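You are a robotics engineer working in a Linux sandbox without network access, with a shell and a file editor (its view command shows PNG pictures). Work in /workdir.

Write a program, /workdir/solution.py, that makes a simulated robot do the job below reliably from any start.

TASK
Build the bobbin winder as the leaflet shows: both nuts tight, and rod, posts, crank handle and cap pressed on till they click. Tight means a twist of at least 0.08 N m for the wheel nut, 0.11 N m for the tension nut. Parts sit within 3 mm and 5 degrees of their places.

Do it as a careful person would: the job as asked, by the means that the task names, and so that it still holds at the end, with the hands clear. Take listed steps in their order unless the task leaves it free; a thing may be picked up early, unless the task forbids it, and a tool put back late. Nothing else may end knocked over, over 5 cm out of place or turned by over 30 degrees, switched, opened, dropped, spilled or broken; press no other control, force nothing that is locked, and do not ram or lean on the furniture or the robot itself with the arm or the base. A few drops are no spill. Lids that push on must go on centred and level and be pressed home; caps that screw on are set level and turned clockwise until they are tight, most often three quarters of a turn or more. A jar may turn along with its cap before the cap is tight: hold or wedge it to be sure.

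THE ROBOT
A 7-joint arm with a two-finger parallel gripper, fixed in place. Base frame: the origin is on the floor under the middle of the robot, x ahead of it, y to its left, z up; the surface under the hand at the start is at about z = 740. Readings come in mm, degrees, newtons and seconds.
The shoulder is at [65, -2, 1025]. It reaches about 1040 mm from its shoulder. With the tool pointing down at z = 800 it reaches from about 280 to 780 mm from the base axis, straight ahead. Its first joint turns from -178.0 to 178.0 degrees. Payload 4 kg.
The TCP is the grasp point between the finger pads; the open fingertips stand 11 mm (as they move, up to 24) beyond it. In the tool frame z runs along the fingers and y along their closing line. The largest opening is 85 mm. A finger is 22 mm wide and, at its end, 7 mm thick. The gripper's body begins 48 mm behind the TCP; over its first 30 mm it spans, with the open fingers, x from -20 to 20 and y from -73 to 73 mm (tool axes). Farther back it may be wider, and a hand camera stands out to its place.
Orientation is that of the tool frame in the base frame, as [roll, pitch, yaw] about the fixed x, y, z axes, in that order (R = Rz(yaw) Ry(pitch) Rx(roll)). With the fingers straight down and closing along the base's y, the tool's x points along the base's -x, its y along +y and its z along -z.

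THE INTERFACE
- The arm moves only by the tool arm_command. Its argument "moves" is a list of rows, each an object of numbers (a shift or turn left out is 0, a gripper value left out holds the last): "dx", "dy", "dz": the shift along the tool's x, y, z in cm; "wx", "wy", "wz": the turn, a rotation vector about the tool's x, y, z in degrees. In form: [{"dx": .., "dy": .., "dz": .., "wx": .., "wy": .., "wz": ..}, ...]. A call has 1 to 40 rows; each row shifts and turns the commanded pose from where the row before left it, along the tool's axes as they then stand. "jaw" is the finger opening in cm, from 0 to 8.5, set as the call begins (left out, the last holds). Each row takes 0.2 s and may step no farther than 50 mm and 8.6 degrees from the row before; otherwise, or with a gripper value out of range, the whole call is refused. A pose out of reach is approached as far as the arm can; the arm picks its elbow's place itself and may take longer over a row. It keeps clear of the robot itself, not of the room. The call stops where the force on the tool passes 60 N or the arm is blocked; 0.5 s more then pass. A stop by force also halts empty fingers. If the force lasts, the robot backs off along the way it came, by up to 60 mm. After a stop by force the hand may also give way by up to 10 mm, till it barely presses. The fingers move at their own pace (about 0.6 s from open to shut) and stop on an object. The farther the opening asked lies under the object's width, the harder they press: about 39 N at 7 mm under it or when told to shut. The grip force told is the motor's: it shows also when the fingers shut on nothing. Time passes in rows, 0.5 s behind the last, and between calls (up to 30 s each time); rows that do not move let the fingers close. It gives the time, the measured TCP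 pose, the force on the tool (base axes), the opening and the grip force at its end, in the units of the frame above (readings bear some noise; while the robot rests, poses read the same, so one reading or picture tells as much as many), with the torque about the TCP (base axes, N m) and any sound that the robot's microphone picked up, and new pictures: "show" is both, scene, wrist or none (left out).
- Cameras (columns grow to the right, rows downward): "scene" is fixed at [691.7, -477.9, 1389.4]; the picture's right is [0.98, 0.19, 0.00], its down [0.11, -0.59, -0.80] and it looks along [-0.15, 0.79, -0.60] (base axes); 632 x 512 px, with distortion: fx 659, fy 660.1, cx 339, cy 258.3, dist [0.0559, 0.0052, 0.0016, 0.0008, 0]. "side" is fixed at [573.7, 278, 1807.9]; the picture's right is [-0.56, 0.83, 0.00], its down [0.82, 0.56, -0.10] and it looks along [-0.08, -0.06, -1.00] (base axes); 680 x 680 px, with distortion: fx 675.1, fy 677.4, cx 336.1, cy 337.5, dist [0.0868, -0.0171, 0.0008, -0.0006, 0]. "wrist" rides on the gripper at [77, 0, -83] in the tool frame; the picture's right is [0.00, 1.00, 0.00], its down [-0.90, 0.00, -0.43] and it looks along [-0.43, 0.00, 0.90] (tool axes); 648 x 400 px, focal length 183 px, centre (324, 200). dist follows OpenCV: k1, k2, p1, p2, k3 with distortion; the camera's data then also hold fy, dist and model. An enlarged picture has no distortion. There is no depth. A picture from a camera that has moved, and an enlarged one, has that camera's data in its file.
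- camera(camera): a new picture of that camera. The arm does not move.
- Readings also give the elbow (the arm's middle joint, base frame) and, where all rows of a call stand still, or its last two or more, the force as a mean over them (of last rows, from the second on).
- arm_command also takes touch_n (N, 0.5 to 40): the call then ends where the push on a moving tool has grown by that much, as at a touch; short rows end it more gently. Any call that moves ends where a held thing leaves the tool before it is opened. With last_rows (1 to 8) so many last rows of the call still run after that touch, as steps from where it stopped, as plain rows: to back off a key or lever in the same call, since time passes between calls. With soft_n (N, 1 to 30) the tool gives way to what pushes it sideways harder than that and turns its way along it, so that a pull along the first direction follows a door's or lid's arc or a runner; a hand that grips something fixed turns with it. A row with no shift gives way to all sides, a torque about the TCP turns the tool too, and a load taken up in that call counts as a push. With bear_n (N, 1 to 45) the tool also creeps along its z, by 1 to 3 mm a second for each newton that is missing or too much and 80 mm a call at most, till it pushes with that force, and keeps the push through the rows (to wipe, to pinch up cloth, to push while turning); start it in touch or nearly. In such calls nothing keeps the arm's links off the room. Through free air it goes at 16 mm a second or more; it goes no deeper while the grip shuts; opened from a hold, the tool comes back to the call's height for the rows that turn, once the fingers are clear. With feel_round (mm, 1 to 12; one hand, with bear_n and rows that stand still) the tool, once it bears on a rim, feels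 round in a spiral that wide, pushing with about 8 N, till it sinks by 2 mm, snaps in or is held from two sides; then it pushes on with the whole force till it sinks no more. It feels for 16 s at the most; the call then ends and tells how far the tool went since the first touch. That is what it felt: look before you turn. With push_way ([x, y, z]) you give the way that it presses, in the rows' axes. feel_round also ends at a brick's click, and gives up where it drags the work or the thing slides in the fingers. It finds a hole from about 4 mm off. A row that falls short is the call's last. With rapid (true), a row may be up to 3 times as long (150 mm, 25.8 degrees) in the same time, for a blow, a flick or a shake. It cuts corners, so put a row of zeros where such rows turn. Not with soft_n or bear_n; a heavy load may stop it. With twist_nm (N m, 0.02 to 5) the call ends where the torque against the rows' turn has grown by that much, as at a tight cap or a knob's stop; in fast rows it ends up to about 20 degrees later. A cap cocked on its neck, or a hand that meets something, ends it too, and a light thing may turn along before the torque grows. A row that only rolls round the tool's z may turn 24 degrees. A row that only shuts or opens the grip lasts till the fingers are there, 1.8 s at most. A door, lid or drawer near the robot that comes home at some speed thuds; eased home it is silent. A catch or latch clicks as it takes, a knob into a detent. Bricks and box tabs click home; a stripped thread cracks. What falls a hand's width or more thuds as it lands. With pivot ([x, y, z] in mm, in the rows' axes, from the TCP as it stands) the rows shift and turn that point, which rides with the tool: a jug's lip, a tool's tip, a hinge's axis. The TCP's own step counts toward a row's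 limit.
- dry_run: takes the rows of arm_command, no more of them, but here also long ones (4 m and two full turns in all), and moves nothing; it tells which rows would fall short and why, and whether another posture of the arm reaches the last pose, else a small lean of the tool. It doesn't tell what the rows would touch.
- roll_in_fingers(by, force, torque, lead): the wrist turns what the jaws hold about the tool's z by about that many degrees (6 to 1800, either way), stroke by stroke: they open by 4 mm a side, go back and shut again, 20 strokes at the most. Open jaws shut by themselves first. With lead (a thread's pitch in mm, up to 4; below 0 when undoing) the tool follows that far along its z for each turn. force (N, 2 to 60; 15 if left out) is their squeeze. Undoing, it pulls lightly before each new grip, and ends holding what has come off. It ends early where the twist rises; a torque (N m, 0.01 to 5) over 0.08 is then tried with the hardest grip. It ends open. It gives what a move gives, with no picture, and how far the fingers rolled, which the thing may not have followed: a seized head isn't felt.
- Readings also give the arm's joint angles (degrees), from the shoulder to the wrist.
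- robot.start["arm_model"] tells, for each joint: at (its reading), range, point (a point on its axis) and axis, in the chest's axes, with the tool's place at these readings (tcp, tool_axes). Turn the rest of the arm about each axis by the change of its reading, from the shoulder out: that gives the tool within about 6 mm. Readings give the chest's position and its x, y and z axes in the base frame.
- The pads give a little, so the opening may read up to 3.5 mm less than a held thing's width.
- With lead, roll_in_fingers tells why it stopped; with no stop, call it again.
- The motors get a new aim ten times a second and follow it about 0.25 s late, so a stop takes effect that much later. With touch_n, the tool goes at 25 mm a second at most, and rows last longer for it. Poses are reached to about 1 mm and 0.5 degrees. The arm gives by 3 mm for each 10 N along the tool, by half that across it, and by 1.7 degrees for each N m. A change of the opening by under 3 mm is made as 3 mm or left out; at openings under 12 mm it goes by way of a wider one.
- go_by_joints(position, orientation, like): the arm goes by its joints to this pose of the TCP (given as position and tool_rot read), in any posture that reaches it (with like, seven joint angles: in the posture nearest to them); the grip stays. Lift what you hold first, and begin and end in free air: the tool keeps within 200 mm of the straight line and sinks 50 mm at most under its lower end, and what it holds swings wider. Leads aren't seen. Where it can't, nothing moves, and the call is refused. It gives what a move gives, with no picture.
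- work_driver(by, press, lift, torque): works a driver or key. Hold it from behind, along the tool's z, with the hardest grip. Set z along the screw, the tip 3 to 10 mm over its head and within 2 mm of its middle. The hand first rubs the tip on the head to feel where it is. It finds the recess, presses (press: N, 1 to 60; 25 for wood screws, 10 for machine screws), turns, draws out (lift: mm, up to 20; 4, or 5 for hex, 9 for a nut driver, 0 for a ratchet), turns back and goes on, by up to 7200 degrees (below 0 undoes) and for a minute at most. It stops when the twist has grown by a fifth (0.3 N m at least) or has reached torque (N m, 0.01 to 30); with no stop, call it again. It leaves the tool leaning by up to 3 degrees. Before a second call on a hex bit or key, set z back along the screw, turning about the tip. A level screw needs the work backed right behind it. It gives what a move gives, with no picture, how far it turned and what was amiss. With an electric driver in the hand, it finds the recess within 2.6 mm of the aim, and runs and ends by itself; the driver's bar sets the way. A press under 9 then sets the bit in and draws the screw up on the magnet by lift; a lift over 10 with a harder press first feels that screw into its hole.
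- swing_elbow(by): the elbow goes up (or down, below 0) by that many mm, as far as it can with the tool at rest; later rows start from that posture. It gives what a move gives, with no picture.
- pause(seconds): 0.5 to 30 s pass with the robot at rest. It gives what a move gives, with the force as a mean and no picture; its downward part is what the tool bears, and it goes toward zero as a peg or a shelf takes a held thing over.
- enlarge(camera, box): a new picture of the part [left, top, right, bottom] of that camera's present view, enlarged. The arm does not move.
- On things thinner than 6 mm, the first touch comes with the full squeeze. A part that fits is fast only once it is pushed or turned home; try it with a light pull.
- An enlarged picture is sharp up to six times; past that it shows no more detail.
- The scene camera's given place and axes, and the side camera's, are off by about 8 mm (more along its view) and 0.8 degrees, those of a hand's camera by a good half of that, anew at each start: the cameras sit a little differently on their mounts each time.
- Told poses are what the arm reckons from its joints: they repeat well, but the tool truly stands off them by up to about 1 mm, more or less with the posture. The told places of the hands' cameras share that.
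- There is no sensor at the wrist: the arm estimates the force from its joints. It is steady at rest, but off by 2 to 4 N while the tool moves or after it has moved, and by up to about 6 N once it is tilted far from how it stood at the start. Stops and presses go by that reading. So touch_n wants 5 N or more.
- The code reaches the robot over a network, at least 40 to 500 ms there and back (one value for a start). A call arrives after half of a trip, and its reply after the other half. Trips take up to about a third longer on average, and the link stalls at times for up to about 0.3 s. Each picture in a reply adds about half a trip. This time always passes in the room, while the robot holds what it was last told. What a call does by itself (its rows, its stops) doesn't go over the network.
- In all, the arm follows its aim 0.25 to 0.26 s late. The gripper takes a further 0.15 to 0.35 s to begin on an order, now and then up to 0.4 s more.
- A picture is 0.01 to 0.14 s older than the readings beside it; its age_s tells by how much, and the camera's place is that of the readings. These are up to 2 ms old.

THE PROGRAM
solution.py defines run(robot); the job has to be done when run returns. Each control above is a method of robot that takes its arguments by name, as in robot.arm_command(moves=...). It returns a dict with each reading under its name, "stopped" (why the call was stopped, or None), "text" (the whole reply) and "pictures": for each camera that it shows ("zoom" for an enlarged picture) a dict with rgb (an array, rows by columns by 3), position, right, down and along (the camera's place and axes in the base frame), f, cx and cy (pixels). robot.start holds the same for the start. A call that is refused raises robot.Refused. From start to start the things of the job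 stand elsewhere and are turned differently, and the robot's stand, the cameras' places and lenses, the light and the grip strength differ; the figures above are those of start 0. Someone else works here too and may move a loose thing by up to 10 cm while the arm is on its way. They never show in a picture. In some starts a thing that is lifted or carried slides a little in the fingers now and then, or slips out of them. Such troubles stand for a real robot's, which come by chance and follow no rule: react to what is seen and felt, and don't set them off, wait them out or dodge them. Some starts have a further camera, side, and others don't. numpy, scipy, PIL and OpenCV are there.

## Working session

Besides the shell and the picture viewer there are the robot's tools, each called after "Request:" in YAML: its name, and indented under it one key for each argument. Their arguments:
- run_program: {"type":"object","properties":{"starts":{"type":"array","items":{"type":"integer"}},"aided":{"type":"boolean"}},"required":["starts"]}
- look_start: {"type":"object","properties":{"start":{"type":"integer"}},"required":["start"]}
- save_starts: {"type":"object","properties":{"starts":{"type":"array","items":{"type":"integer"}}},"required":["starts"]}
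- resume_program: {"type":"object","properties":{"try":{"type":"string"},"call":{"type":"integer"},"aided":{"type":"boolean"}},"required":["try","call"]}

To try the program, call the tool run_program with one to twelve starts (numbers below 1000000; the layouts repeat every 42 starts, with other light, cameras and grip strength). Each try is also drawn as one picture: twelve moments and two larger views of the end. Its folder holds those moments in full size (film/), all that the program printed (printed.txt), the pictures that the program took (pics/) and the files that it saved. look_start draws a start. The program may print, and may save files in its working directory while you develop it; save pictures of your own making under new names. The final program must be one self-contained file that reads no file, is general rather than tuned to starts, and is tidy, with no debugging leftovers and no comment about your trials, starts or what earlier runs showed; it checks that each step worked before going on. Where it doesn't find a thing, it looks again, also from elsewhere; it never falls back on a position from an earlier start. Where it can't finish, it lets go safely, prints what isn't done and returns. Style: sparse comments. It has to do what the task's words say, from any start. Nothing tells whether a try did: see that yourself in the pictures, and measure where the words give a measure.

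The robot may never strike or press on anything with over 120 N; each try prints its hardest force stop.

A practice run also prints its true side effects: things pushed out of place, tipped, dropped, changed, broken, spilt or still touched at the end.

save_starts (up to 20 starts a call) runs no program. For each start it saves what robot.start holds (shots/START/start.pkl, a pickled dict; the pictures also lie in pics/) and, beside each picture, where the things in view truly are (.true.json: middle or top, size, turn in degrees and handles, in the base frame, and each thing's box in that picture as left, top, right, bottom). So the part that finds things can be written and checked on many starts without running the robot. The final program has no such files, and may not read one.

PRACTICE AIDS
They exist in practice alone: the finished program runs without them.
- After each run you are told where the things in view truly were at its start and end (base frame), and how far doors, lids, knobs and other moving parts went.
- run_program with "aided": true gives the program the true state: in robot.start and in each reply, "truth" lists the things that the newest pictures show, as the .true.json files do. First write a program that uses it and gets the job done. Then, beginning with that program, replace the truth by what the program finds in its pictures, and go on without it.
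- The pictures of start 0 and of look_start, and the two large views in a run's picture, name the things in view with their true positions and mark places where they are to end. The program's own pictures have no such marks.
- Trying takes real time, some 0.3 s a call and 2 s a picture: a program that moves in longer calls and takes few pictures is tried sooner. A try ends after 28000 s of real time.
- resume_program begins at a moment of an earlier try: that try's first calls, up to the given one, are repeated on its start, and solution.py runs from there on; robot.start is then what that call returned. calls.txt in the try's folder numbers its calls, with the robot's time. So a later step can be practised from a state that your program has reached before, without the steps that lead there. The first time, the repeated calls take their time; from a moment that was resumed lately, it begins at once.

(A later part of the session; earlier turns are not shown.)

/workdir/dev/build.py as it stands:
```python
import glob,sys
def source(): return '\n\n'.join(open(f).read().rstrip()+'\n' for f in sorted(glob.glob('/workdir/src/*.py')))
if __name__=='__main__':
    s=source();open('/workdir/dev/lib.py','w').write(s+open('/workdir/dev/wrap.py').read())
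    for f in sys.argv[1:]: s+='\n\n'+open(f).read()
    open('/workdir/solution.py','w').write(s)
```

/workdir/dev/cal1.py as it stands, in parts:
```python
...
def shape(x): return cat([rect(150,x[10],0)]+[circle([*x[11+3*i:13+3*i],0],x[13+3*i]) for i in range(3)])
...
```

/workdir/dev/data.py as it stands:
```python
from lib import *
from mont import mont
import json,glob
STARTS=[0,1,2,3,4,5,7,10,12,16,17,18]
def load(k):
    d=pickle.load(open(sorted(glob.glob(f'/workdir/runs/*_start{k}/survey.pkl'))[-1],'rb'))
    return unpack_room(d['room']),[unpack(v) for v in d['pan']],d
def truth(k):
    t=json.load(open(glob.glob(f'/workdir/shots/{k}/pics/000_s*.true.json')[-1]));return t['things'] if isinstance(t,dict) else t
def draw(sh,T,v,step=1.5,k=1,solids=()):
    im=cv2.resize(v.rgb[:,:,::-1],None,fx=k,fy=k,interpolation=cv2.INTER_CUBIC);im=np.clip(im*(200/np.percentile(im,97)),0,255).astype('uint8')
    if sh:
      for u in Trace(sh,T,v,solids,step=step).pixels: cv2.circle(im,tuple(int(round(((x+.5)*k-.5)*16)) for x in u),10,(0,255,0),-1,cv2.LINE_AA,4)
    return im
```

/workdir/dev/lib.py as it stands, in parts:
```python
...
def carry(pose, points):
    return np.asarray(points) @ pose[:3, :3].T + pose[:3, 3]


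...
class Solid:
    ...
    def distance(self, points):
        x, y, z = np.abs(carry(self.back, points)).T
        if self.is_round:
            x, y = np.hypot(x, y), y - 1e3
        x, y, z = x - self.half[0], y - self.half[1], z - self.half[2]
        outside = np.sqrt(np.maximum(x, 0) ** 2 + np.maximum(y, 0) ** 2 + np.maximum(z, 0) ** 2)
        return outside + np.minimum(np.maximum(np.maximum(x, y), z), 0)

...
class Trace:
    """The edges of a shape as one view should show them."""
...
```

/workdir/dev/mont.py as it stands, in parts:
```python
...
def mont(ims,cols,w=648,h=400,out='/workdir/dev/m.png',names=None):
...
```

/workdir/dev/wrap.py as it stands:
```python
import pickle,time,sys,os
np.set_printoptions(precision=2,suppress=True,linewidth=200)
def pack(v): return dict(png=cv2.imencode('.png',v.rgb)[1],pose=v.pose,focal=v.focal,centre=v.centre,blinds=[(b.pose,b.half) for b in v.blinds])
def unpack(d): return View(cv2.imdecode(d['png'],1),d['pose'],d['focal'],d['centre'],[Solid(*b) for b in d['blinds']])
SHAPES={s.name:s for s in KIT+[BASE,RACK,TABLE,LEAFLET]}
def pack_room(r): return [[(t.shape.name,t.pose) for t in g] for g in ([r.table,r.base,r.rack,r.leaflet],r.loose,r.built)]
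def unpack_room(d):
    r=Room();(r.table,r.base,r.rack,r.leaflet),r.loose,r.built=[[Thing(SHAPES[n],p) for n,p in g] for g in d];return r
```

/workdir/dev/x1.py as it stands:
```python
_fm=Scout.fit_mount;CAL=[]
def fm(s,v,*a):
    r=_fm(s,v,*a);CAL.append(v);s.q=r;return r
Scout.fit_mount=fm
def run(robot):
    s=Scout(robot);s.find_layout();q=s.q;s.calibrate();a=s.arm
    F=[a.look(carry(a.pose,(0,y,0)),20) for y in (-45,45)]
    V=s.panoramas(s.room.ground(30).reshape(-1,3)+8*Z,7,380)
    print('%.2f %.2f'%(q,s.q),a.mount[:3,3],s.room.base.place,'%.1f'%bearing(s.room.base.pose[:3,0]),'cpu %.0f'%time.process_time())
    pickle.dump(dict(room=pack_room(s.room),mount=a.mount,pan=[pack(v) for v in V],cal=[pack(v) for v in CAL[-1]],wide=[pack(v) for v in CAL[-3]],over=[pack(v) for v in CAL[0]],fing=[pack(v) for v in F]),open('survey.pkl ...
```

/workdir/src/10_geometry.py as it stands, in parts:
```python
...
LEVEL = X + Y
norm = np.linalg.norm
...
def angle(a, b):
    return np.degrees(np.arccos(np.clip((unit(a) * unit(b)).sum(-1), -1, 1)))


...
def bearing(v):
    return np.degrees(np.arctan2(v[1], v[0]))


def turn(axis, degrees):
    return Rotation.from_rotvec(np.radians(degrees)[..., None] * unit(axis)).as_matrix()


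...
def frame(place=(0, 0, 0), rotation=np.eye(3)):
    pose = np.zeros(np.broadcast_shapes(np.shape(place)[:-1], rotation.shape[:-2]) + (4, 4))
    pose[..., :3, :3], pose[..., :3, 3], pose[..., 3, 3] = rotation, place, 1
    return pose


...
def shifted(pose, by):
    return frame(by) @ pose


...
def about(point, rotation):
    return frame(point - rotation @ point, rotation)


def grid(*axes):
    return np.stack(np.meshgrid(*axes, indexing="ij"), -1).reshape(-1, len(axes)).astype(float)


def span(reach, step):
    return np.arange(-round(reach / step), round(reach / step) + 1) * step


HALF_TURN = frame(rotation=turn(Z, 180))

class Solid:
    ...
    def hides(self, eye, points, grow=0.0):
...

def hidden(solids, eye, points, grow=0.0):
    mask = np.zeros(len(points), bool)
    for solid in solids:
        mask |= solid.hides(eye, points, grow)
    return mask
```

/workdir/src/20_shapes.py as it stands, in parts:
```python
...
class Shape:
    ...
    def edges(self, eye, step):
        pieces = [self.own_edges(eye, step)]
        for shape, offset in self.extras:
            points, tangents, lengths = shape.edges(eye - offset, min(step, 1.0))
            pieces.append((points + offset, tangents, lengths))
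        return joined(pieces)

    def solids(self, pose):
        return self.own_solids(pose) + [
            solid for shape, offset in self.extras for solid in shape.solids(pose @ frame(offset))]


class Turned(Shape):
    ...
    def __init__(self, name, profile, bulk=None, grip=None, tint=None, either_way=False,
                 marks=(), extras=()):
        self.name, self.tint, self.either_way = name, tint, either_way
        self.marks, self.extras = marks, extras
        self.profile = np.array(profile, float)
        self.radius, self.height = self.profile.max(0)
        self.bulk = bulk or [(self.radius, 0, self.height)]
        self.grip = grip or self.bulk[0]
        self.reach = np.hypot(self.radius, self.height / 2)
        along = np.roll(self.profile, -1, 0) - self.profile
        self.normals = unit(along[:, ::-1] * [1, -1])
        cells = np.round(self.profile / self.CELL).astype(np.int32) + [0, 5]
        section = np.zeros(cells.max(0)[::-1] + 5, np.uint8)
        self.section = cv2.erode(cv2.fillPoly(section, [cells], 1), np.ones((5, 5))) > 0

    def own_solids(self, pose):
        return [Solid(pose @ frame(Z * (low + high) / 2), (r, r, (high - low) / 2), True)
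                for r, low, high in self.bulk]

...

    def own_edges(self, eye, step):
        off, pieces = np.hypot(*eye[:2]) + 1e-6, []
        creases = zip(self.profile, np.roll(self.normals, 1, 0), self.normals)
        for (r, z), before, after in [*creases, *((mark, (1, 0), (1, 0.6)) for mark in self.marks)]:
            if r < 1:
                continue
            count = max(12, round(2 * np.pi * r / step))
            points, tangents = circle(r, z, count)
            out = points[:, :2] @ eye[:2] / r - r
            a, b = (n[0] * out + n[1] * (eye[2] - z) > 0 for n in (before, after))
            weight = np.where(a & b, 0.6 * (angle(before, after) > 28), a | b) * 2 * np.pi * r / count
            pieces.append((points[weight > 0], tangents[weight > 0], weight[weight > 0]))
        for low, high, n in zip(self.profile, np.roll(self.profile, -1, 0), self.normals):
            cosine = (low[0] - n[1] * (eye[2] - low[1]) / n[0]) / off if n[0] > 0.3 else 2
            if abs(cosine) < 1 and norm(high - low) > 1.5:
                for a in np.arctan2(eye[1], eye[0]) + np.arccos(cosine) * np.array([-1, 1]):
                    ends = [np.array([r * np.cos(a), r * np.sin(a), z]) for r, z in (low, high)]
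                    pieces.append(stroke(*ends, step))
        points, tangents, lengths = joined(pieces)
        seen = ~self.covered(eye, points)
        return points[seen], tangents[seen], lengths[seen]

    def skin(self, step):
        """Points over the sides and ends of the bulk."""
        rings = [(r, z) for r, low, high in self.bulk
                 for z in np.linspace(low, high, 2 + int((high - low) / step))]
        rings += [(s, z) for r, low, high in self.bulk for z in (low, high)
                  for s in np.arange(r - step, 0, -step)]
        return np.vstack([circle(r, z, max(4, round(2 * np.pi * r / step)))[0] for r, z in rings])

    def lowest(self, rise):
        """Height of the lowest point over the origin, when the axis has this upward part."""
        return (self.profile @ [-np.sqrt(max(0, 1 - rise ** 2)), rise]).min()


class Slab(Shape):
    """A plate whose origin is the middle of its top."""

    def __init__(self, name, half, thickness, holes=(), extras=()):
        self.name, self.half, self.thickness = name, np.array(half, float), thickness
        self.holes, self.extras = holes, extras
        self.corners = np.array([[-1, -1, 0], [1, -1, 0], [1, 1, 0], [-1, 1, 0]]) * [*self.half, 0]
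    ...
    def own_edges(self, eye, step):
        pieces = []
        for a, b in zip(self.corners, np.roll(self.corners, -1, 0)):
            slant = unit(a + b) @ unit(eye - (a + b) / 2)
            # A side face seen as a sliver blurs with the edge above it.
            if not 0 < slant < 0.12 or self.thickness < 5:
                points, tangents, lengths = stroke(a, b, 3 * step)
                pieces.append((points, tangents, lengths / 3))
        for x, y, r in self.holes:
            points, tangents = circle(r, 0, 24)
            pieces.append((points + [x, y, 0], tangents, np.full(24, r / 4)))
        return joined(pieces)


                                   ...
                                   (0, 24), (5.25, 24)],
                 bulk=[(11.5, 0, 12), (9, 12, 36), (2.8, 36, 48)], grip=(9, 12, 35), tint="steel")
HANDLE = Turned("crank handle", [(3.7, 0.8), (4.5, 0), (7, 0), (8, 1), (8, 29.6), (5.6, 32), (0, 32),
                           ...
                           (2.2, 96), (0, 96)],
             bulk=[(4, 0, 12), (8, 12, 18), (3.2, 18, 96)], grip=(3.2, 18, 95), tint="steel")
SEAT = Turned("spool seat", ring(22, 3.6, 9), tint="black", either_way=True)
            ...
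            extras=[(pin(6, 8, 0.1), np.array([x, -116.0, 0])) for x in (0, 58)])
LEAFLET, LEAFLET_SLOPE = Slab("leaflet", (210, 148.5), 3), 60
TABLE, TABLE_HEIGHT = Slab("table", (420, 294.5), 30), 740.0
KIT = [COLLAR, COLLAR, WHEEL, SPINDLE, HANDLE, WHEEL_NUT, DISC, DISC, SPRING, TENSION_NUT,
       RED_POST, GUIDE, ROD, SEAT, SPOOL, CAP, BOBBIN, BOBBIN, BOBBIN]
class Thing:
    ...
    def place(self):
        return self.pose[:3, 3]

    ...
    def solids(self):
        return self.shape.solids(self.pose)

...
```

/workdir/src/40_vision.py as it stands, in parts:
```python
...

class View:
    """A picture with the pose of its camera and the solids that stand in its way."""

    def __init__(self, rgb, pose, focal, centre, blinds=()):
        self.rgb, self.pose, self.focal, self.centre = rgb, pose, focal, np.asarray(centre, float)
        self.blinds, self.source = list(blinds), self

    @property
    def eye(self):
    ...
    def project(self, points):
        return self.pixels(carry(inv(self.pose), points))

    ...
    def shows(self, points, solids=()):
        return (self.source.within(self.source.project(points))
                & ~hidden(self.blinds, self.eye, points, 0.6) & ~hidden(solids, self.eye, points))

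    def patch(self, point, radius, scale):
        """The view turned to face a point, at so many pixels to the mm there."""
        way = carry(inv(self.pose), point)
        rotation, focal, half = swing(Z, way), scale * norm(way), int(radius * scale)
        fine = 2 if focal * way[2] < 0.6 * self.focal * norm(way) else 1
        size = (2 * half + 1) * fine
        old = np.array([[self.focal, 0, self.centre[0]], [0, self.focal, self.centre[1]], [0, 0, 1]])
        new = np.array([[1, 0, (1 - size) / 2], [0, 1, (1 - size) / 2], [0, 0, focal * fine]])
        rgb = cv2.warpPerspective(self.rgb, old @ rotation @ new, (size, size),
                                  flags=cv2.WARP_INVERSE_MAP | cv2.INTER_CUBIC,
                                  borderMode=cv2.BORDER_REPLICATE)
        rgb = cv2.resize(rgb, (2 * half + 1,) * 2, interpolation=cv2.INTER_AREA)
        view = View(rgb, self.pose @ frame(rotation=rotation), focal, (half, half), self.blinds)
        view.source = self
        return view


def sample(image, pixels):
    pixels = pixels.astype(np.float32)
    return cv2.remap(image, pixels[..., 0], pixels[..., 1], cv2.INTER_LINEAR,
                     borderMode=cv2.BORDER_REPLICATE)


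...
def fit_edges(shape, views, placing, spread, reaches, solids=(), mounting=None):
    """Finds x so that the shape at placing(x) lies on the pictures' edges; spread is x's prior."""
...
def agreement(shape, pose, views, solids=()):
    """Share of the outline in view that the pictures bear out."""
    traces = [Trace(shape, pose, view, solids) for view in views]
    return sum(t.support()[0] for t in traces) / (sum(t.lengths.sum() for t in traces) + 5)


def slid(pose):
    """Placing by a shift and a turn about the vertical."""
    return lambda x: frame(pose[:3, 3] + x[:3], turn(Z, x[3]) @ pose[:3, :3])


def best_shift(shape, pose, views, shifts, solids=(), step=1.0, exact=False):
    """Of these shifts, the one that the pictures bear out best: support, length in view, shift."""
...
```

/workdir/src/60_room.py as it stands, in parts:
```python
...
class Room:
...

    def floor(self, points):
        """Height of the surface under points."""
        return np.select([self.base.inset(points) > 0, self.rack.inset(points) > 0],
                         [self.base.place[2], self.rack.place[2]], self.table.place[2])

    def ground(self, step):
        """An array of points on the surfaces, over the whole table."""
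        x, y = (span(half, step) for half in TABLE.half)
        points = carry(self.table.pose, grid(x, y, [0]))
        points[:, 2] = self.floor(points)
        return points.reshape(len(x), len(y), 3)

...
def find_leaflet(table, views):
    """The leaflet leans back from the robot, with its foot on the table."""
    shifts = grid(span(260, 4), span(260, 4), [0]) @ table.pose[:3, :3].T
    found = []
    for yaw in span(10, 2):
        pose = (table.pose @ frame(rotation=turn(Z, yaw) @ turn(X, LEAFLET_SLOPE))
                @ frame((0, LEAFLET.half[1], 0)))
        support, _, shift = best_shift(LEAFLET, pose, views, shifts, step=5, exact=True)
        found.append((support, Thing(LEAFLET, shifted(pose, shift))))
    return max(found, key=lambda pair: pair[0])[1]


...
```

View /workdir/dev/m.png

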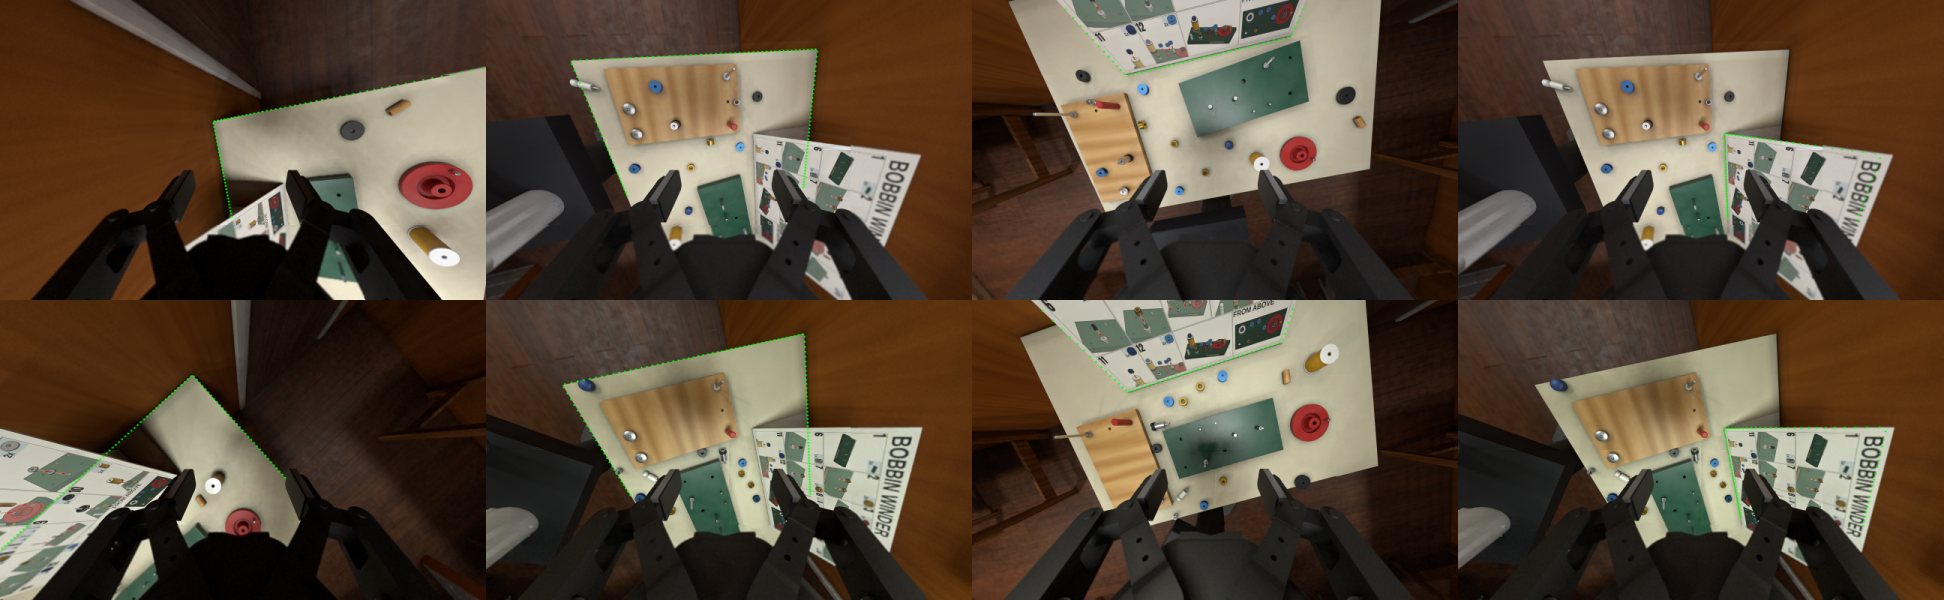

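```bash
cd /workdir && python3 - <<'E'
s=open('src/20_shapes.py').read()
s=s.replace('''    def own_edges(self, eye, step):
        off, pieces = np.hypot(*eye[:2]) + 1e-6, []
''','''    def own_edges(self, eye, step):
        points, tangents, lengths = self.outline(round(angle(eye, Z) / 2), round(8 * np.log(norm(eye))), step)
        spin = turn(Z, bearing(eye)).T
        return points @ spin, tangents @ spin, lengths

    @functools.lru_cache(maxsize=3000)
    def outline(self, slant, distance, step):
        eye = np.exp(distance / 8) * turn(Y, 2 * slant)[:, 2]
        off, pieces = abs(eye[0]) + 1e-6, []
''').replace('''for a in np.arctan2(eye[1], eye[0]) + np.arccos(cosine) * np.array([-1, 1]):''','''for a in (-np.arccos(cosine), np.arccos(cosine)):''')
s=s.replace('''rise]).min()

''','''rise]).min()

    def resting(self, spot, tilt, yaw=0.0):
        """The pose with the axis tilted so far from upright and the middle over a spot."""
        rotation = turn(Z, yaw) @ turn(Y, tilt)
        return frame(spot - LEVEL * rotation[:, 2] * self.height / 2 - Z * self.lowest(rotation[2, 2]),
                     rotation)

''',1)
s=s.replace('''                 marks=(), extras=()):
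        self.name, self.tint, self.either_way = name, tint, either_way
''','''                 lying=90, marks=(), extras=()):
        self.name, self.tint, self.either_way, self.lying = name, tint, either_way, lying
''')
s=s.replace('grip=(9, 12, 35), tint="steel")','grip=(9, 12, 35), tint="steel",\n                 lying=95.5)').replace('grip=(3.2, 18, 95), tint="steel")','grip=(3.2, 18, 95), tint="steel",\n             lying=93.6)')
open('src/20_shapes.py','w').write(s)

s=open('src/40_vision.py').read()
s=s.replace('''        view = View(rgb, self.pose @ frame(rotation=rotation), focal, (half, half), self.blinds)
        view.source = self
        return view
''','''        view = View(rgb, self.pose @ frame(rotation=rotation), focal, (half, half),
                    [s for s in (*self.blinds, *solids) if s.hides(self.eye, point[None], radius)[0]])
        view.source = self
        return view

    def shrunk(self, times):
        rgb = cv2.resize(self.rgb, None, fx=1 / times, fy=1 / times, interpolation=cv2.INTER_AREA)
        return View(rgb, self.pose, self.focal / times, (self.centre + 0.5) / times - 0.5, self.blinds)
''').replace('def patch(self, point, radius, scale):','def patch(self, point, radius, scale, solids=()):')
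s=s.replace("& ~hidden(self.blinds, self.eye, points, 0.6) & ~hidden(solids, self.eye, points))","& ~hidden([*self.blinds, *solids], self.eye, points))")
s+='''

def settled(shape, poses, views, shifts, spread, solids=(), step=1.0, exact=False):
    """The best of these poses and shifts, drawn on to the pictures' edges."""
    tries = [(*best_shift(shape, pose, views, shifts, solids, step, exact), pose) for pose in poses]
    _, _, shift, pose = max(tries, key=lambda t: t[0] - CHANCE * t[1])
    placing = slid(shifted(pose, shift))
    return placing(fit_edges(shape, views, placing, spread, [3, 2, 2], solids))
'''
s=s.replace('class View:','CHANCE = 0.17  # share of an outline that clutter may bear out\n\n\nclass View:',1)
open('src/40_vision.py','w').write(s)
s=open('src/30_hand.py').read()
s=s.replace("(high - low) / 2)\n            for low","(high - low) / 2 + 0.6)\n            for low")
open('src/30_hand.py','w').write(s)
s=open('src/10_geometry.py').read()
s=s.replace("def hidden(solids, eye, points, grow=0.0):","def hidden(solids, eye, points):").replace("mask |= solid.hides(eye, points, grow)","mask |= solid.hides(eye, points)")
s=s.replace('''HALF_TURN =''','''def level_shifts(reach, step):
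    return grid(span(reach, step), span(reach, step), [0])


def yawed(pose, yaws):
    return [about(pose[:3, 3], turn(Z, yaw)) @ pose for yaw in yaws]


HALF_TURN =''')
open('src/10_geometry.py','w').write(s)
s=open('src/60_room.py').read()
s=s.replace('''    def floor(self''','''    def screens(self, *but):
        return [slab.solids()[0] for slab in (self.base, self.rack, self.leaflet) if slab not in but]

    def fit_furniture(self, views):
        for slab in (self.leaflet, self.rack, self.table):
            slab.pose = settled(slab.shape, yawed(slab.pose, span(2.5, 0.5)), views, level_shifts(16, 2),
                                [3, 3, 0.01, 1], self.screens(slab), step=3, exact=True)

    def floor(self''')
s=s.replace("grid(span(260, 4), span(260, 4), [0]) @","level_shifts(260, 4) @")
open('src/60_room.py','w').write(s)
E
cat > src/62_finder.py <<'E'
# ---------------------------------------------------------------- finding the parts

def colours(rgb):
    """Redness, blueness and lightness, as logarithms."""
    return np.log(rgb + np.float32(10)) @ np.float32([[1, 0, 0.3], [-1, -0.0, 0.4], [0, 0, 0.3]] ) + \
        np.log(rgb + np.float32(10)) @ np.float32([[0, -0.5, 0], [0, -0.5, 0], [0, 1, 0]])


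def oddness(room, views, ground):
    """How unlike the bare surface round it each ground point looks from all sides."""
    levels, layers = ground[..., 2], []
    for view in views:
        seen = view.shows(ground.reshape(-1, 3) + 0.3 * Z, room.screens()).reshape(levels.shape)
        colour = colours(sample(view.rgb, view.project(ground)))
        odd = np.full(levels.shape, np.nan, np.float32)
        for level in np.unique(levels):
            here = ndimage.binary_erosion(seen & (levels == level))
            if here.sum() < 500:
                continue
            plain = np.median(colour[here], axis=0)
            for tolerance in (6, 3, 1.5):
                miss = norm((colour - plain) / [0.05, 0.05, 0.15], axis=2)
                weight = (here / (1 + (miss / tolerance) ** 4)).astype(np.float32)
                sums = cv2.blur(cv2.blur(np.dstack([colour * weight[..., None], weight]), (31, 31)), (31, 31))
                plain = (sums[..., :3] + 0.02 * plain) / (sums[..., 3:] + 0.02)
            odd[here] = norm((colour - plain) / [0.05, 0.05, 0.15], axis=2)[here]
        layers.append(odd)
    layers = np.sort(layers, axis=0)
    count = np.isfinite(layers).sum(0)
    return np.nan_to_num(np.take_along_axis(layers, np.maximum(count - 1, 0)[None] // 2, 0)[0])
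E
python3 dev/build.py dev/wrap.py dev/x1.py && cd dev && cat >> data.py <<'E'
def fitted(k):
    room,V,d=load(k);W=[v.shrunk(4) for v in V];f=f'/tmp/room{k}.pkl'
    if os.path.exists(f): return unpack_room(pickle.load(open(f,'rb'))),V,W
    room.leaflet=find_leaflet(room.table,W);room.fit_furniture(W);pickle.dump(pack_room(room),open(f,'wb'));return room,V,W
E
cat > t6.py <<'E'
from data import *
ims=[]
for k in STARTS:
    t=time.time();room,V,W=fitted(k);t1=time.time()
    o=oddness(room,W,room.ground(2))
    print(k,t1-t,time.time()-t1,[round(agreement(s.shape,s.pose,W,room.screens(s)),2) for s in (room.table,room.rack,room.leaflet)])
    ims.append(cv2.applyColorMap(np.clip(o.T[::-1]*50,0,255).astype('uint8'),cv2.COLORMAP_JET))
mont(ims,3,631,442,names=list(map(str,STARTS)))
E
python3 t6.py
```

```text
0 2.24741792678833 1.299299716949463 [np.float64(0.76), np.float64(0.46), np.float64(0.57)]
1 3.322127103805542 1.5380268096923828 [np.float64(0.78), np.float64(0.46), np.float64(0.55)]
2 3.775893449783325 1.5768074989318848 [np.float64(0.76), np.float64(0.46), np.float64(0.51)]
3 3.4010908603668213 1.6045007705688477 [np.float64(0.75), np.float64(0.41), np.float64(0.58)]
4 4.306981325149536 1.665097951889038 [np.float64(0.78), np.float64(0.47), np.float64(0.52)]
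5 3.7499489784240723 1.5988850593566895 [np.float64(0.79), np.float64(0.47), np.float64(0.56)]
7 3.538484811782837 1.6385467052459717 [np.float64(0.78), np.float64(0.47), np.float64(0.55)]
10 3.814941167831421 1.6345691680908203 [np.float64(0.76), np.float64(0.48), np.float64(0.53)]
12 4.543697357177734 1.6473917961120605 [np.float64(0.75), np.float64(0.48), np.float64(0.55)]
16 4.032199382781982 1.611985445022583 [np.float64(0.74), np.float64(0.41), np.float64(0.55)]
17 4.2469213008880615 1.5652382373809814 [np.float64(0.77), np.float64(0.44), np.float64(0.54)]
18 2.2085275650024414 1.3030164241790771 [np.float64(0.79), np.float64(0.49), np.float64(0.57)]
```

View /workdir/dev/m.png

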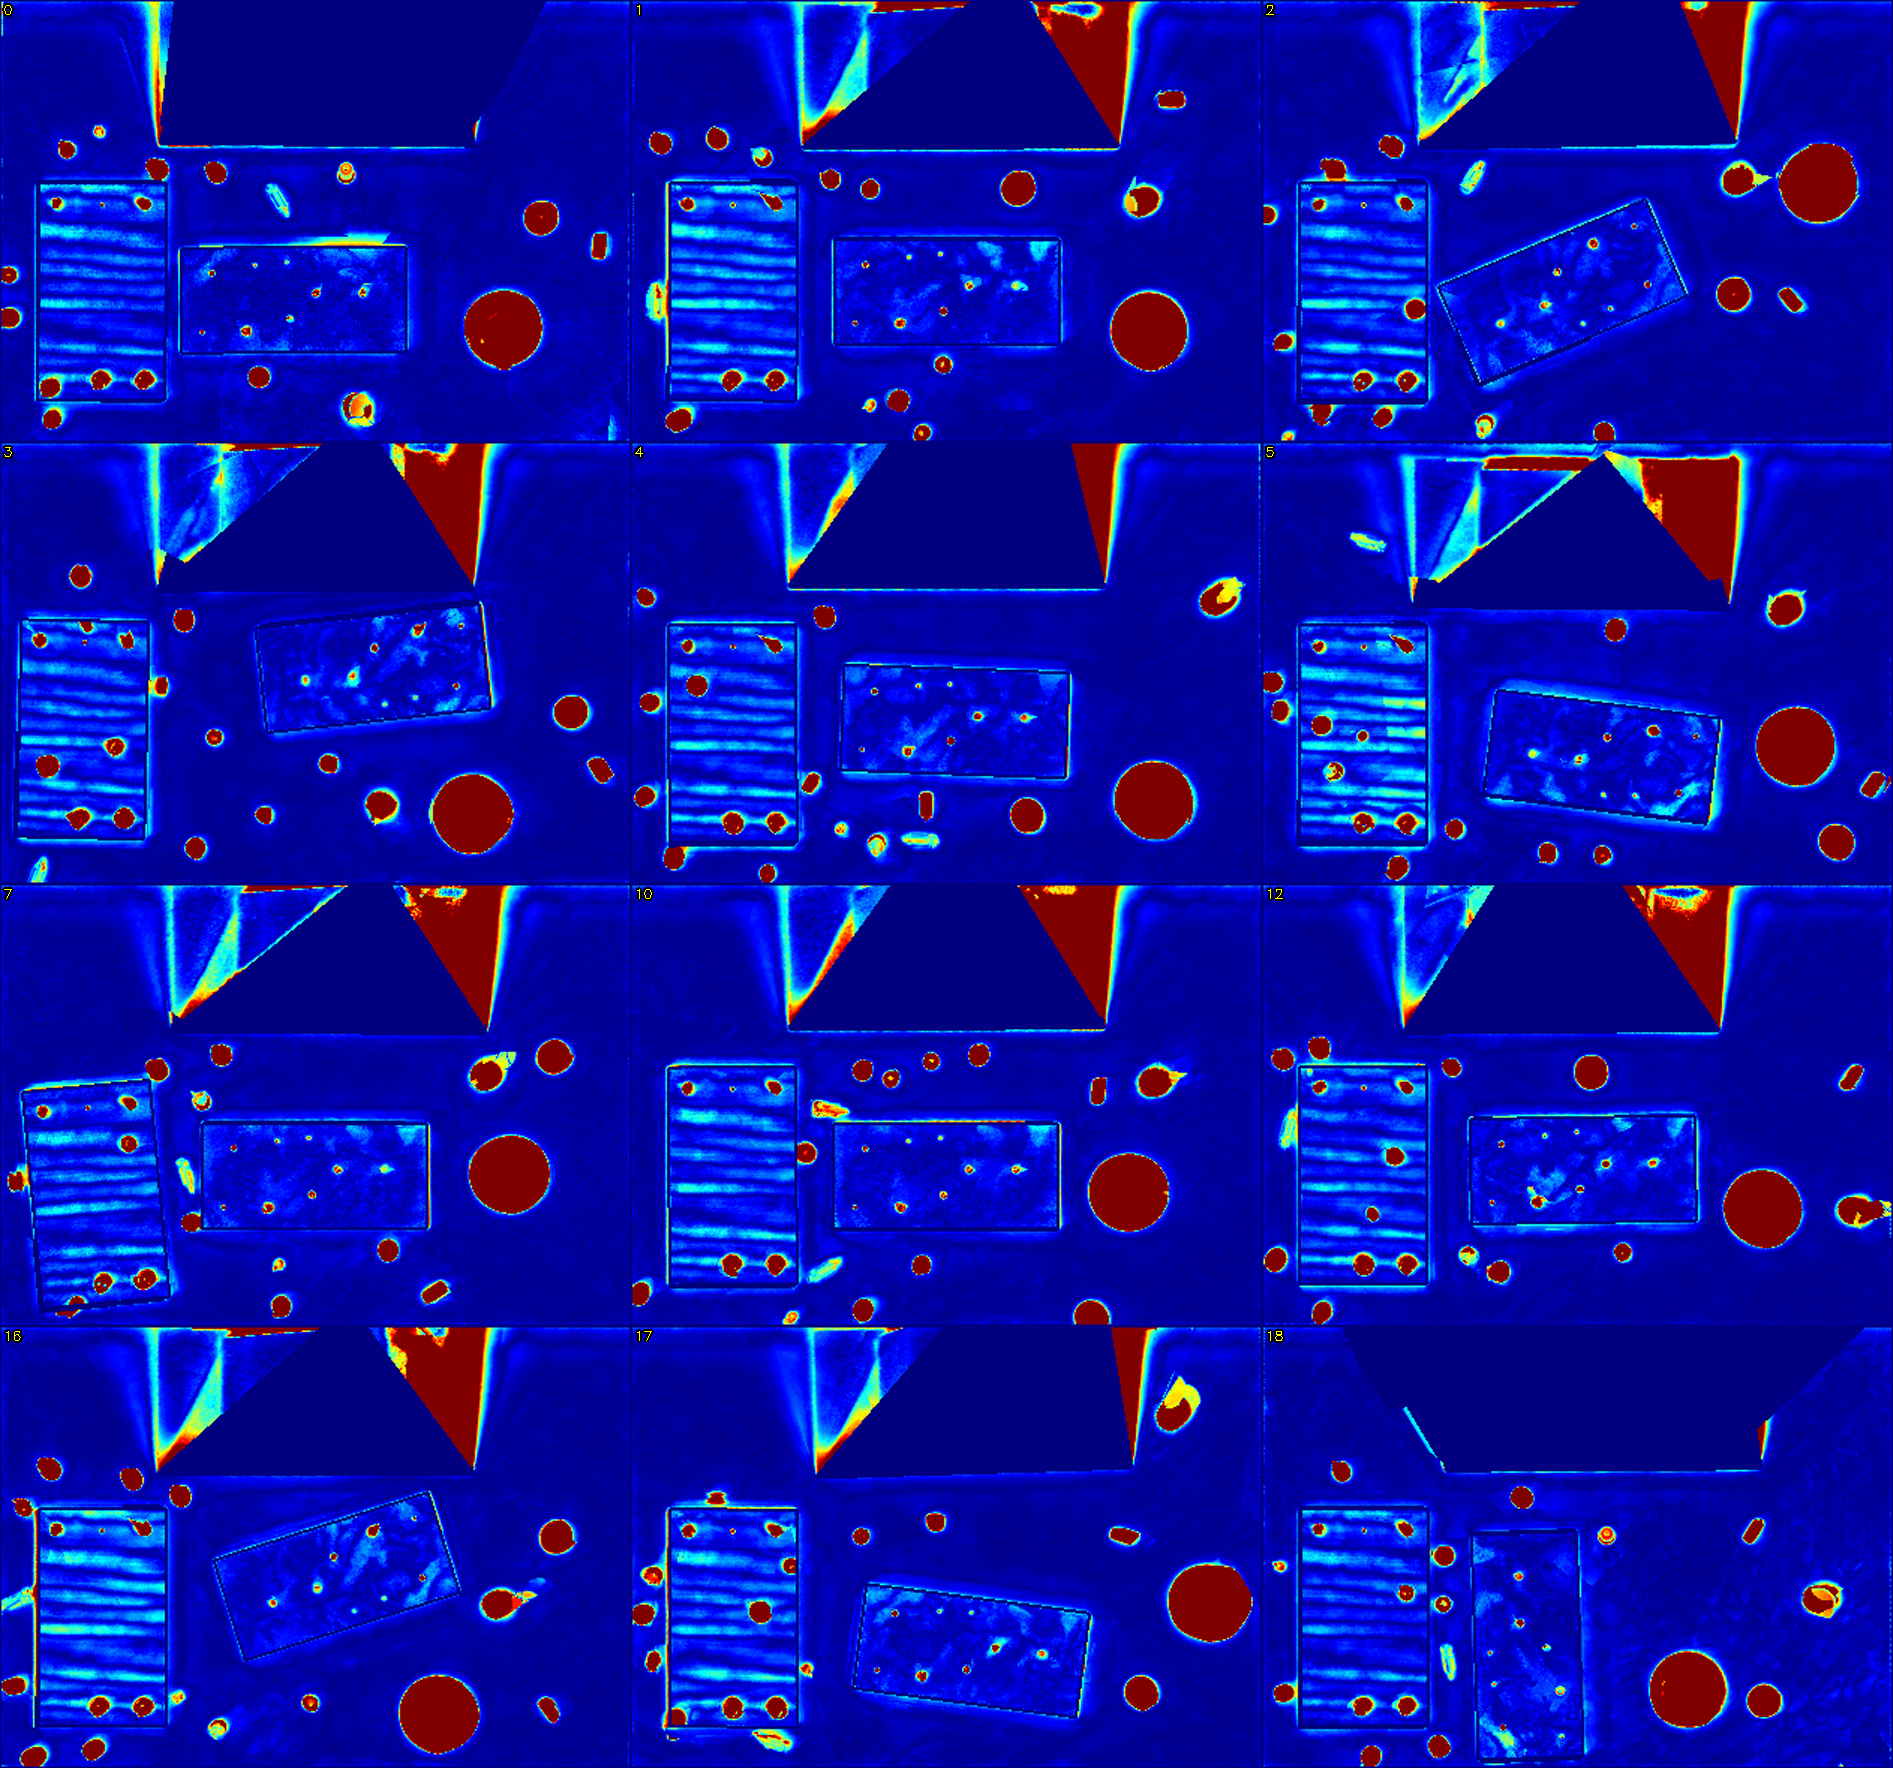

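```bash
cd /workdir && sed -i 's/(210, 148.5), 3), 60/(210, 148.5), 220), 60/; s/ or self.thickness < 5:/:/' src/20_shapes.py && cat > src/62_finder.py <<'E'
# ---------------------------------------------------------------- finding the parts

CELL = 2.0


def colours(rgb):
    """Redness, blueness and lightness, as logarithms."""
    return np.log(rgb + np.float32(10)) @ np.float32([[1, -0.5, 0.3], [-1, -0.5, 0.4], [0, 1, 0.3]])


def oddness(room, views, ground):
    """How unlike the bare surface each ground point looks from most sides; over 1 is telling."""
    levels, layers = ground[..., 2], []
    for view in views:
        seen = view.shows(ground.reshape(-1, 3) + 0.3 * Z, room.screens()).reshape(levels.shape)
        colour = colours(sample(view.rgb, view.project(ground))) / np.float32([0.05, 0.05, 0.15])
        odd = np.full(levels.shape, np.nan, np.float32)
        for level in np.unique(levels):
            here = ndimage.binary_erosion(seen & (levels == level))
            if here.sum() < 500:
                continue
            plain = np.median(colour[here], axis=0)
            for tolerance in (6, 3, 1.5):
                weight = here / (1 + (norm(colour - plain, axis=2) / tolerance) ** 4)
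                sums = np.dstack([colour * weight[..., None], weight])
                sums = cv2.blur(cv2.blur(sums, (31, 31)), (31, 31))
                plain = (sums[..., :3] + 0.02 * plain) / (sums[..., 3:] + 0.02)
            miss = norm(colour - plain, axis=2)[here]
            odd[here] = miss / (0.9 + 1.8 * np.median(miss))
        layers.append(odd)
    layers = np.sort(layers, axis=0)
    middle = np.maximum(np.isfinite(layers).sum(0) - 1, 0) // 2
    return np.nan_to_num(np.take_along_axis(layers, middle[None], 0)[0])


def blobs(room, views):
    """Groups of ground points where something may lie."""
    ground = room.ground(CELL)
    odd = oddness(room, views, ground) > 1
    labels, count = ndimage.label(ndimage.binary_opening(ndimage.binary_fill_holes(odd), np.ones((3, 3))))
    return [ground[ndimage.binary_dilation(labels == k + 1, iterations=2)] for k in range(count)]


class Guess(Thing):
    """A thing with the evidence for it."""

    def __init__(self, shape, pose, views):
        super().__init__(shape, pose)
        traces = [Trace(shape, pose, view) for view in views]
        support, length = sum(t.support()[0] for t in traces), sum(t.lengths.sum() for t in traces)
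        self.agreement = support / (length + 5)
        self.score = (support - CHANCE * length) / len(views)


def stances(shape):
    """Tilts and yaws in which a part may rest."""
    step = min(15, 200 / shape.reach)
    yaws = np.arange(0, 180 if shape.either_way else 360, step)
    return [(0, 0)] + [(180, 0)] * (not shape.either_way) + [(shape.lying, yaw) for yaw in yaws]


def guess(shape, spots, coarse, fine):
    """The likeliest pose of a part that rests on one of these spots."""
    centre, tries = spots.mean(0), []
    for tilt, yaw in stances(shape):
        support, length, shift = best_shift(shape, shape.resting(centre, tilt, yaw), coarse,
                                            spots - centre, step=2.5)
        tries.append((support - CHANCE * length, tilt, shape.resting(centre + shift, tilt, yaw)))
    found = []
    for tilt in {tilt for _, tilt, _ in tries}:
        pose = max((t for t in tries if t[1] == tilt), key=lambda t: t[0])[2]
        placing = slid(pose)
        found.append(Guess(shape, placing(fit_edges(shape, fine, placing, [2, 2, 0.3, 5], [4, 3, 2])), fine))
    return max(found, key=lambda g: g.score)
E
python3 dev/build.py dev/wrap.py dev/x1.py && cd dev && cat > t7.py <<'E'
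from data import *
from collections import Counter
SH=list(dict.fromkeys(KIT));ims=[];names=[];REC=[]
for k in map(int,sys.argv[1:]):
    room,V,W=fitted(k);t=time.time();T=truth(k)
    g=room.ground(20).reshape(-1,3);g=g[g[:,2]==room.table.place[2]]
    for v in V: v.white=np.median(colours(sample(v.rgb,v.project(g[v.shows(g,room.screens())])[None])[0]),0)
    known=room.solids(room.table)
    for spots in sorted(blobs(room,W),key=len)[::-1]:
        while True:
            for s in known: spots=spots[s.distance(spots+5*Z)>4.5]
            if len(spots)<25: break
            c=spots.mean(0)+8*Z;R=norm(spots-c,axis=1).max()
            use=sorted((v for v in V if v.shows(spots+8*Z,room.screens()).mean()>.7),key=lambda v:norm(v.eye-c))[:4]
            if not use: break
            co,fi=([v.patch(c,R+45,sc,known) for v in use] for sc in (1.,2.2))
            G=sorted((guess(sh,spots,co,fi) for sh in SH if len(spots)*4>sh.radius**2*1.5),key=lambda g:-g.score)
            b=G[0];tr=min(T,key=lambda t:norm(b.middle-t['centre']));d=norm(b.middle-tr['centre'])
            pts=carry(b.pose,b.shape.skin(3)*[.8,.8,1])
            col=np.vstack([colours(sample(v.rgb,v.project(pts[v.shows(pts)])[None])[0])-v.source.white for v in fi if v.shows(pts).any()])
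            print(k,len(spots),len(use),'%-14s %3d sc %4.0f a %.2f | %-14s %4.0f a %.2f'%(b.shape.name,angle(b.axis,Z),b.score,b.agreement,G[1].shape.name,G[1].score,G[1].agreement),np.median(col,0),(tr['name']!=b.shape.name)*('!!'+tr['name'])+' %.1f'%d if d<12 else '-')
            if b.agreement<.25: break
            known+=b.solids()
    print('t',time.time()-t)
E
python3 t7.py 3 > /tmp/a & python3 t7.py 17 > /tmp/b; wait; cat /tmp/a /tmp/b
```

```text
3 2639 4 drive wheel      0 sc  407 a 0.55 | spool seat       35 a 0.28 [ 0.95 -0.37 -0.76]  1.5
3 305 4 brass collar    89 sc   -2 a 0.15 | tension nut      -5 a 0.13 [-0.02  0.01 -0.03] -
3 793 2 spool rod       93 sc   26 a 0.26 | tension disc      9 a 0.24 [ 0.21 -0.29 -1.51] -
3 550 2 spool rod       93 sc   18 a 0.23 | tension disc     10 a 0.25 [ 0.01 -0.01 -0.35] -
3 606 3 spool rod       93 sc   43 a 0.43 | brass collar      4 a 0.20 [ 0.43 -0.75 -1.62] -
3 544 3 brass collar    89 sc    4 a 0.20 | tension disc      3 a 0.19 [ 0.02 -0.01 -0.38] -
3 642 4 spool seat       0 sc  113 a 0.54 | large spool      12 a 0.20 [-0.04  0.17 -1.21]  1.2
3 95 4 tension disc    89 sc   -1 a 0.16 | brass collar     -8 a 0.11 [-0.   -0.   -0.12] -
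3 613 4 large spool      0 sc  180 a 0.53 | spool seat       31 a 0.27 [ 0.04 -0.04 -0.24]  1.6
3 146 4 brass collar    89 sc    0 a 0.17 | wheel nut        -8 a 0.07 [ 0.01  0.   -0.21] -
3 318 4 crank handle    89 sc   51 a 0.46 | brass collar     13 a 0.24 [ 0.23 -0.42 -0.42]  1.3
3 86 4 cap             89 sc   -6 a 0.12 | tension disc     -9 a 0.09 [-0.    0.01 -0.09] -
3 256 4 tension nut     89 sc   51 a 0.46 | tension spring   28 a 0.31 [ 0.2  -0.81 -0.65]  0.4
3 97 4 tension nut     89 sc    8 a 0.24 | spool rod         7 a 0.20 [ 0.11 -0.19 -0.62] -
3 290 4 wheel nut        0 sc  104 a 0.66 | metal bobbin     76 a 0.57 [-0.04  0.18 -1.02]  1.4
3 52 4 brass collar    89 sc  -11 a 0.10 | tension nut     -13 a 0.08 [-0.    0.01 -0.04] -
3 289 4 metal bobbin     0 sc   91 a 0.64 | wheel nut        86 a 0.58 [-0.52  0.67 -0.08]  1.3
3 56 4 tyred spindle   95 sc   -6 a 0.14 | cap             -11 a 0.02 [-0.01  0.02  0.02] -
3 287 3 wheel nut        0 sc   88 a 0.58 | metal bobbin     75 a 0.67 [-0.48  0.72 -0.49] !!metal bobbin 0.9
3 49 3 brass collar    89 sc   -8 a 0.11 | tension nut      -9 a 0.11 [ 0.22 -0.38 -0.39] -
3 283 4 metal bobbin     0 sc   86 a 0.63 | wheel nut        84 a 0.57 [-0.52  0.73 -0.23]  1.0
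3 51 4 brass collar    89 sc  -11 a 0.09 | tyred spindle   -11 a 0.11 [-0.    0.01  0.06] -
3 257 3 metal bobbin     0 sc   67 a 0.52 | wheel nut        47 a 0.45 [-0.03  0.14 -0.16] !!tension disc 4.4
3 45 3 white post      89 sc  -13 a 0.05 | tension spring  -14 a 0.07 [ 0.17 -0.31 -0.13] -
3 248 4 cap            179 sc   68 a 0.51 | tension nut      53 a 0.45 [-0.25  0.66 -0.74] -
3 43 4 brass collar    89 sc   -7 a 0.12 | tension spring  -16 a 0.03 [ 0.   -0.    0.05] -
3 242 3 metal bobbin     0 sc   71 a 0.54 | wheel nut        66 a 0.48 [-0.04  0.15 -0.12] !!tension disc 4.7
3 225 2 white post      89 sc   31 a 0.31 | tension nut      22 a 0.29 [-0.04  0.11 -0.01] -
3 32 2 tension spring  89 sc   -6 a 0.13 | crank handle     -6 a 0.13 [-0.01  0.01 -0.17] -
3 221 3 brass collar     0 sc  104 a 0.68 | tension nut      48 a 0.42 [ 0.17 -0.79 -0.54]  0.7
3 46 3 tension spring  89 sc  -13 a 0.08 | brass collar    -13 a 0.09 [-0.01  0.01  0.04] -
3 214 3 tyred spindle    0 sc  117 a 0.59 | tension nut      48 a 0.42 [-0.    0.11 -0.38]  0.3
3 25 3 spool rod        0 sc  -13 a 0.12 | white post      -14 a 0.01 [ 0.2  -0.33 -0.35] -
3 141 3 tension disc    89 sc    3 a 0.19 | metal bobbin      2 a 0.18 [-0.01  0.01 -0.35] -
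3 198 4 brass collar     0 sc   94 a 0.63 | tension nut      50 a 0.43 [ 0.13 -0.66 -0.38]  0.7
3 26 4 tension spring  89 sc   -9 a 0.11 | crank handle    -14 a 0.06 [-0.01  0.03  0.08] -
3 154 4 red post       179 sc   85 a 0.55 | crank handle     42 a 0.46 [ 0.68 -0.46 -0.83] -
3 43 4 red post         0 sc   -5 a 0.14 | white post       -5 a 0.13 [ 0.18 -0.27 -0.35] -
3 51 4 spool rod      179 sc    2 a 0.18 | red post         -3 a 0.16 [ 0.17 -0.26 -0.38] -
3 52 4 crank handle    89 sc  -11 a 0.07 | white post      -15 a 0.04 [-0.37  0.17 -0.48] -
3 99 4 tension spring   0 sc   49 a 0.43 | brass collar     17 a 0.26 [-0.02  0.13 -0.37]  0.3
3 66 4 cap             89 sc  -10 a 0.06 | tension disc    -11 a 0.07 [-0.41  0.17 -0.77] -
3 35 2 spool rod       93 sc   17 a 0.25 | white post      -10 a 0.07 [ 0.01 -0.02 -0.23] -
3 30 2 spool rod       93 sc   -1 a 0.17 | tension spring   -5 a 0.14 [-0.   -0.   -0.17] -
3 27 2 spool rod       93 sc    8 a 0.20 | crank handle      1 a 0.17 [ 0.   -0.01 -0.22] -
3 37 3 crank handle    89 sc  -15 a 0.07 | tension spring  -26 a 0.04 [-0.47  0.17 -0.89] -
3 37 4 crank handle     0 sc  -16 a 0.04 | tension spring  -21 a 0.04 [-0.43  0.16 -0.84] -
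t 116.53583478927612
17 2737 4 drive wheel      0 sc  386 a 0.55 | spool seat       27 a 0.26 [ 1.02 -0.42 -0.96]  1.6
17 409 4 cap             89 sc   -5 a 0.12 | brass collar     -6 a 0.13 [-0.01  0.   -0.12] -
17 928 1 spool seat      89 sc   56 a 0.36 | red post         55 a 0.39 [ 0.2  -0.35 -1.39] -
17 793 1 red post        89 sc   58 a 0.42 | spool seat       43 a 0.40 [ 0.3  -0.51 -1.69] -
17 462 1 spool seat      89 sc   41 a 0.35 | tension disc     28 a 0.40 [ 0.01 -0.01 -0.42] -
17 414 1 spool seat      89 sc   42 a 0.40 | tension nut      26 a 0.37 [ 0.25 -0.4  -1.48] -
17 376 1 spool seat      89 sc   36 a 0.29 | metal bobbin     25 a 0.27 [ 0.02 -0.02 -0.6 ] -
17 294 1 spool seat      89 sc   41 a 0.32 | red post         22 a 0.30 [-0.    0.01 -0.36] -
17 265 1 red post        89 sc   23 a 0.33 | tension disc     19 a 0.40 [-0.02  0.02 -0.01] -
17 255 1 spool rod      179 sc   25 a 0.26 | tension disc     18 a 0.38 [ 0.28 -0.54 -1.51] -
17 250 1 spool rod       93 sc   25 a 0.38 | crank handle      9 a 0.27 [ 0.46 -0.57 -2.14] -
17 134 1 spool rod       93 sc   22 a 0.30 | tension disc      6 a 0.27 [-0.03  0.05 -0.36] -
17 75 1 brass collar    89 sc    9 a 0.24 | tension disc      6 a 0.27 [ 0.   -0.   -0.71] -
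17 895 3 large spool      0 sc  144 a 0.48 | spool seat       11 a 0.21 [ 0.13 -0.31 -0.56]  1.3
17 453 3 tension spring  89 sc    5 a 0.32 | cap               3 a 0.31 [ 0.03 -0.04 -0.77] -Traceback (most recent call last):
  File "/workdir/dev/t7.py", line 20, in <module>
    col=np.vstack([colours(sample(v.rgb,v.project(pts[v.shows(pts)])[None])[0])-v.source.white for v in fi if v.shows(pts).any()])
    return _nx.concatenate(arrs, 0, dtype=dtype, casting=casting)
           ~~~~~~~~~~~~~~~^^^^^^^^^^^^^^^^^^^^^^^^^^^^^^^^^^^^^^^
ValueError: need at least one array to concatenate
```

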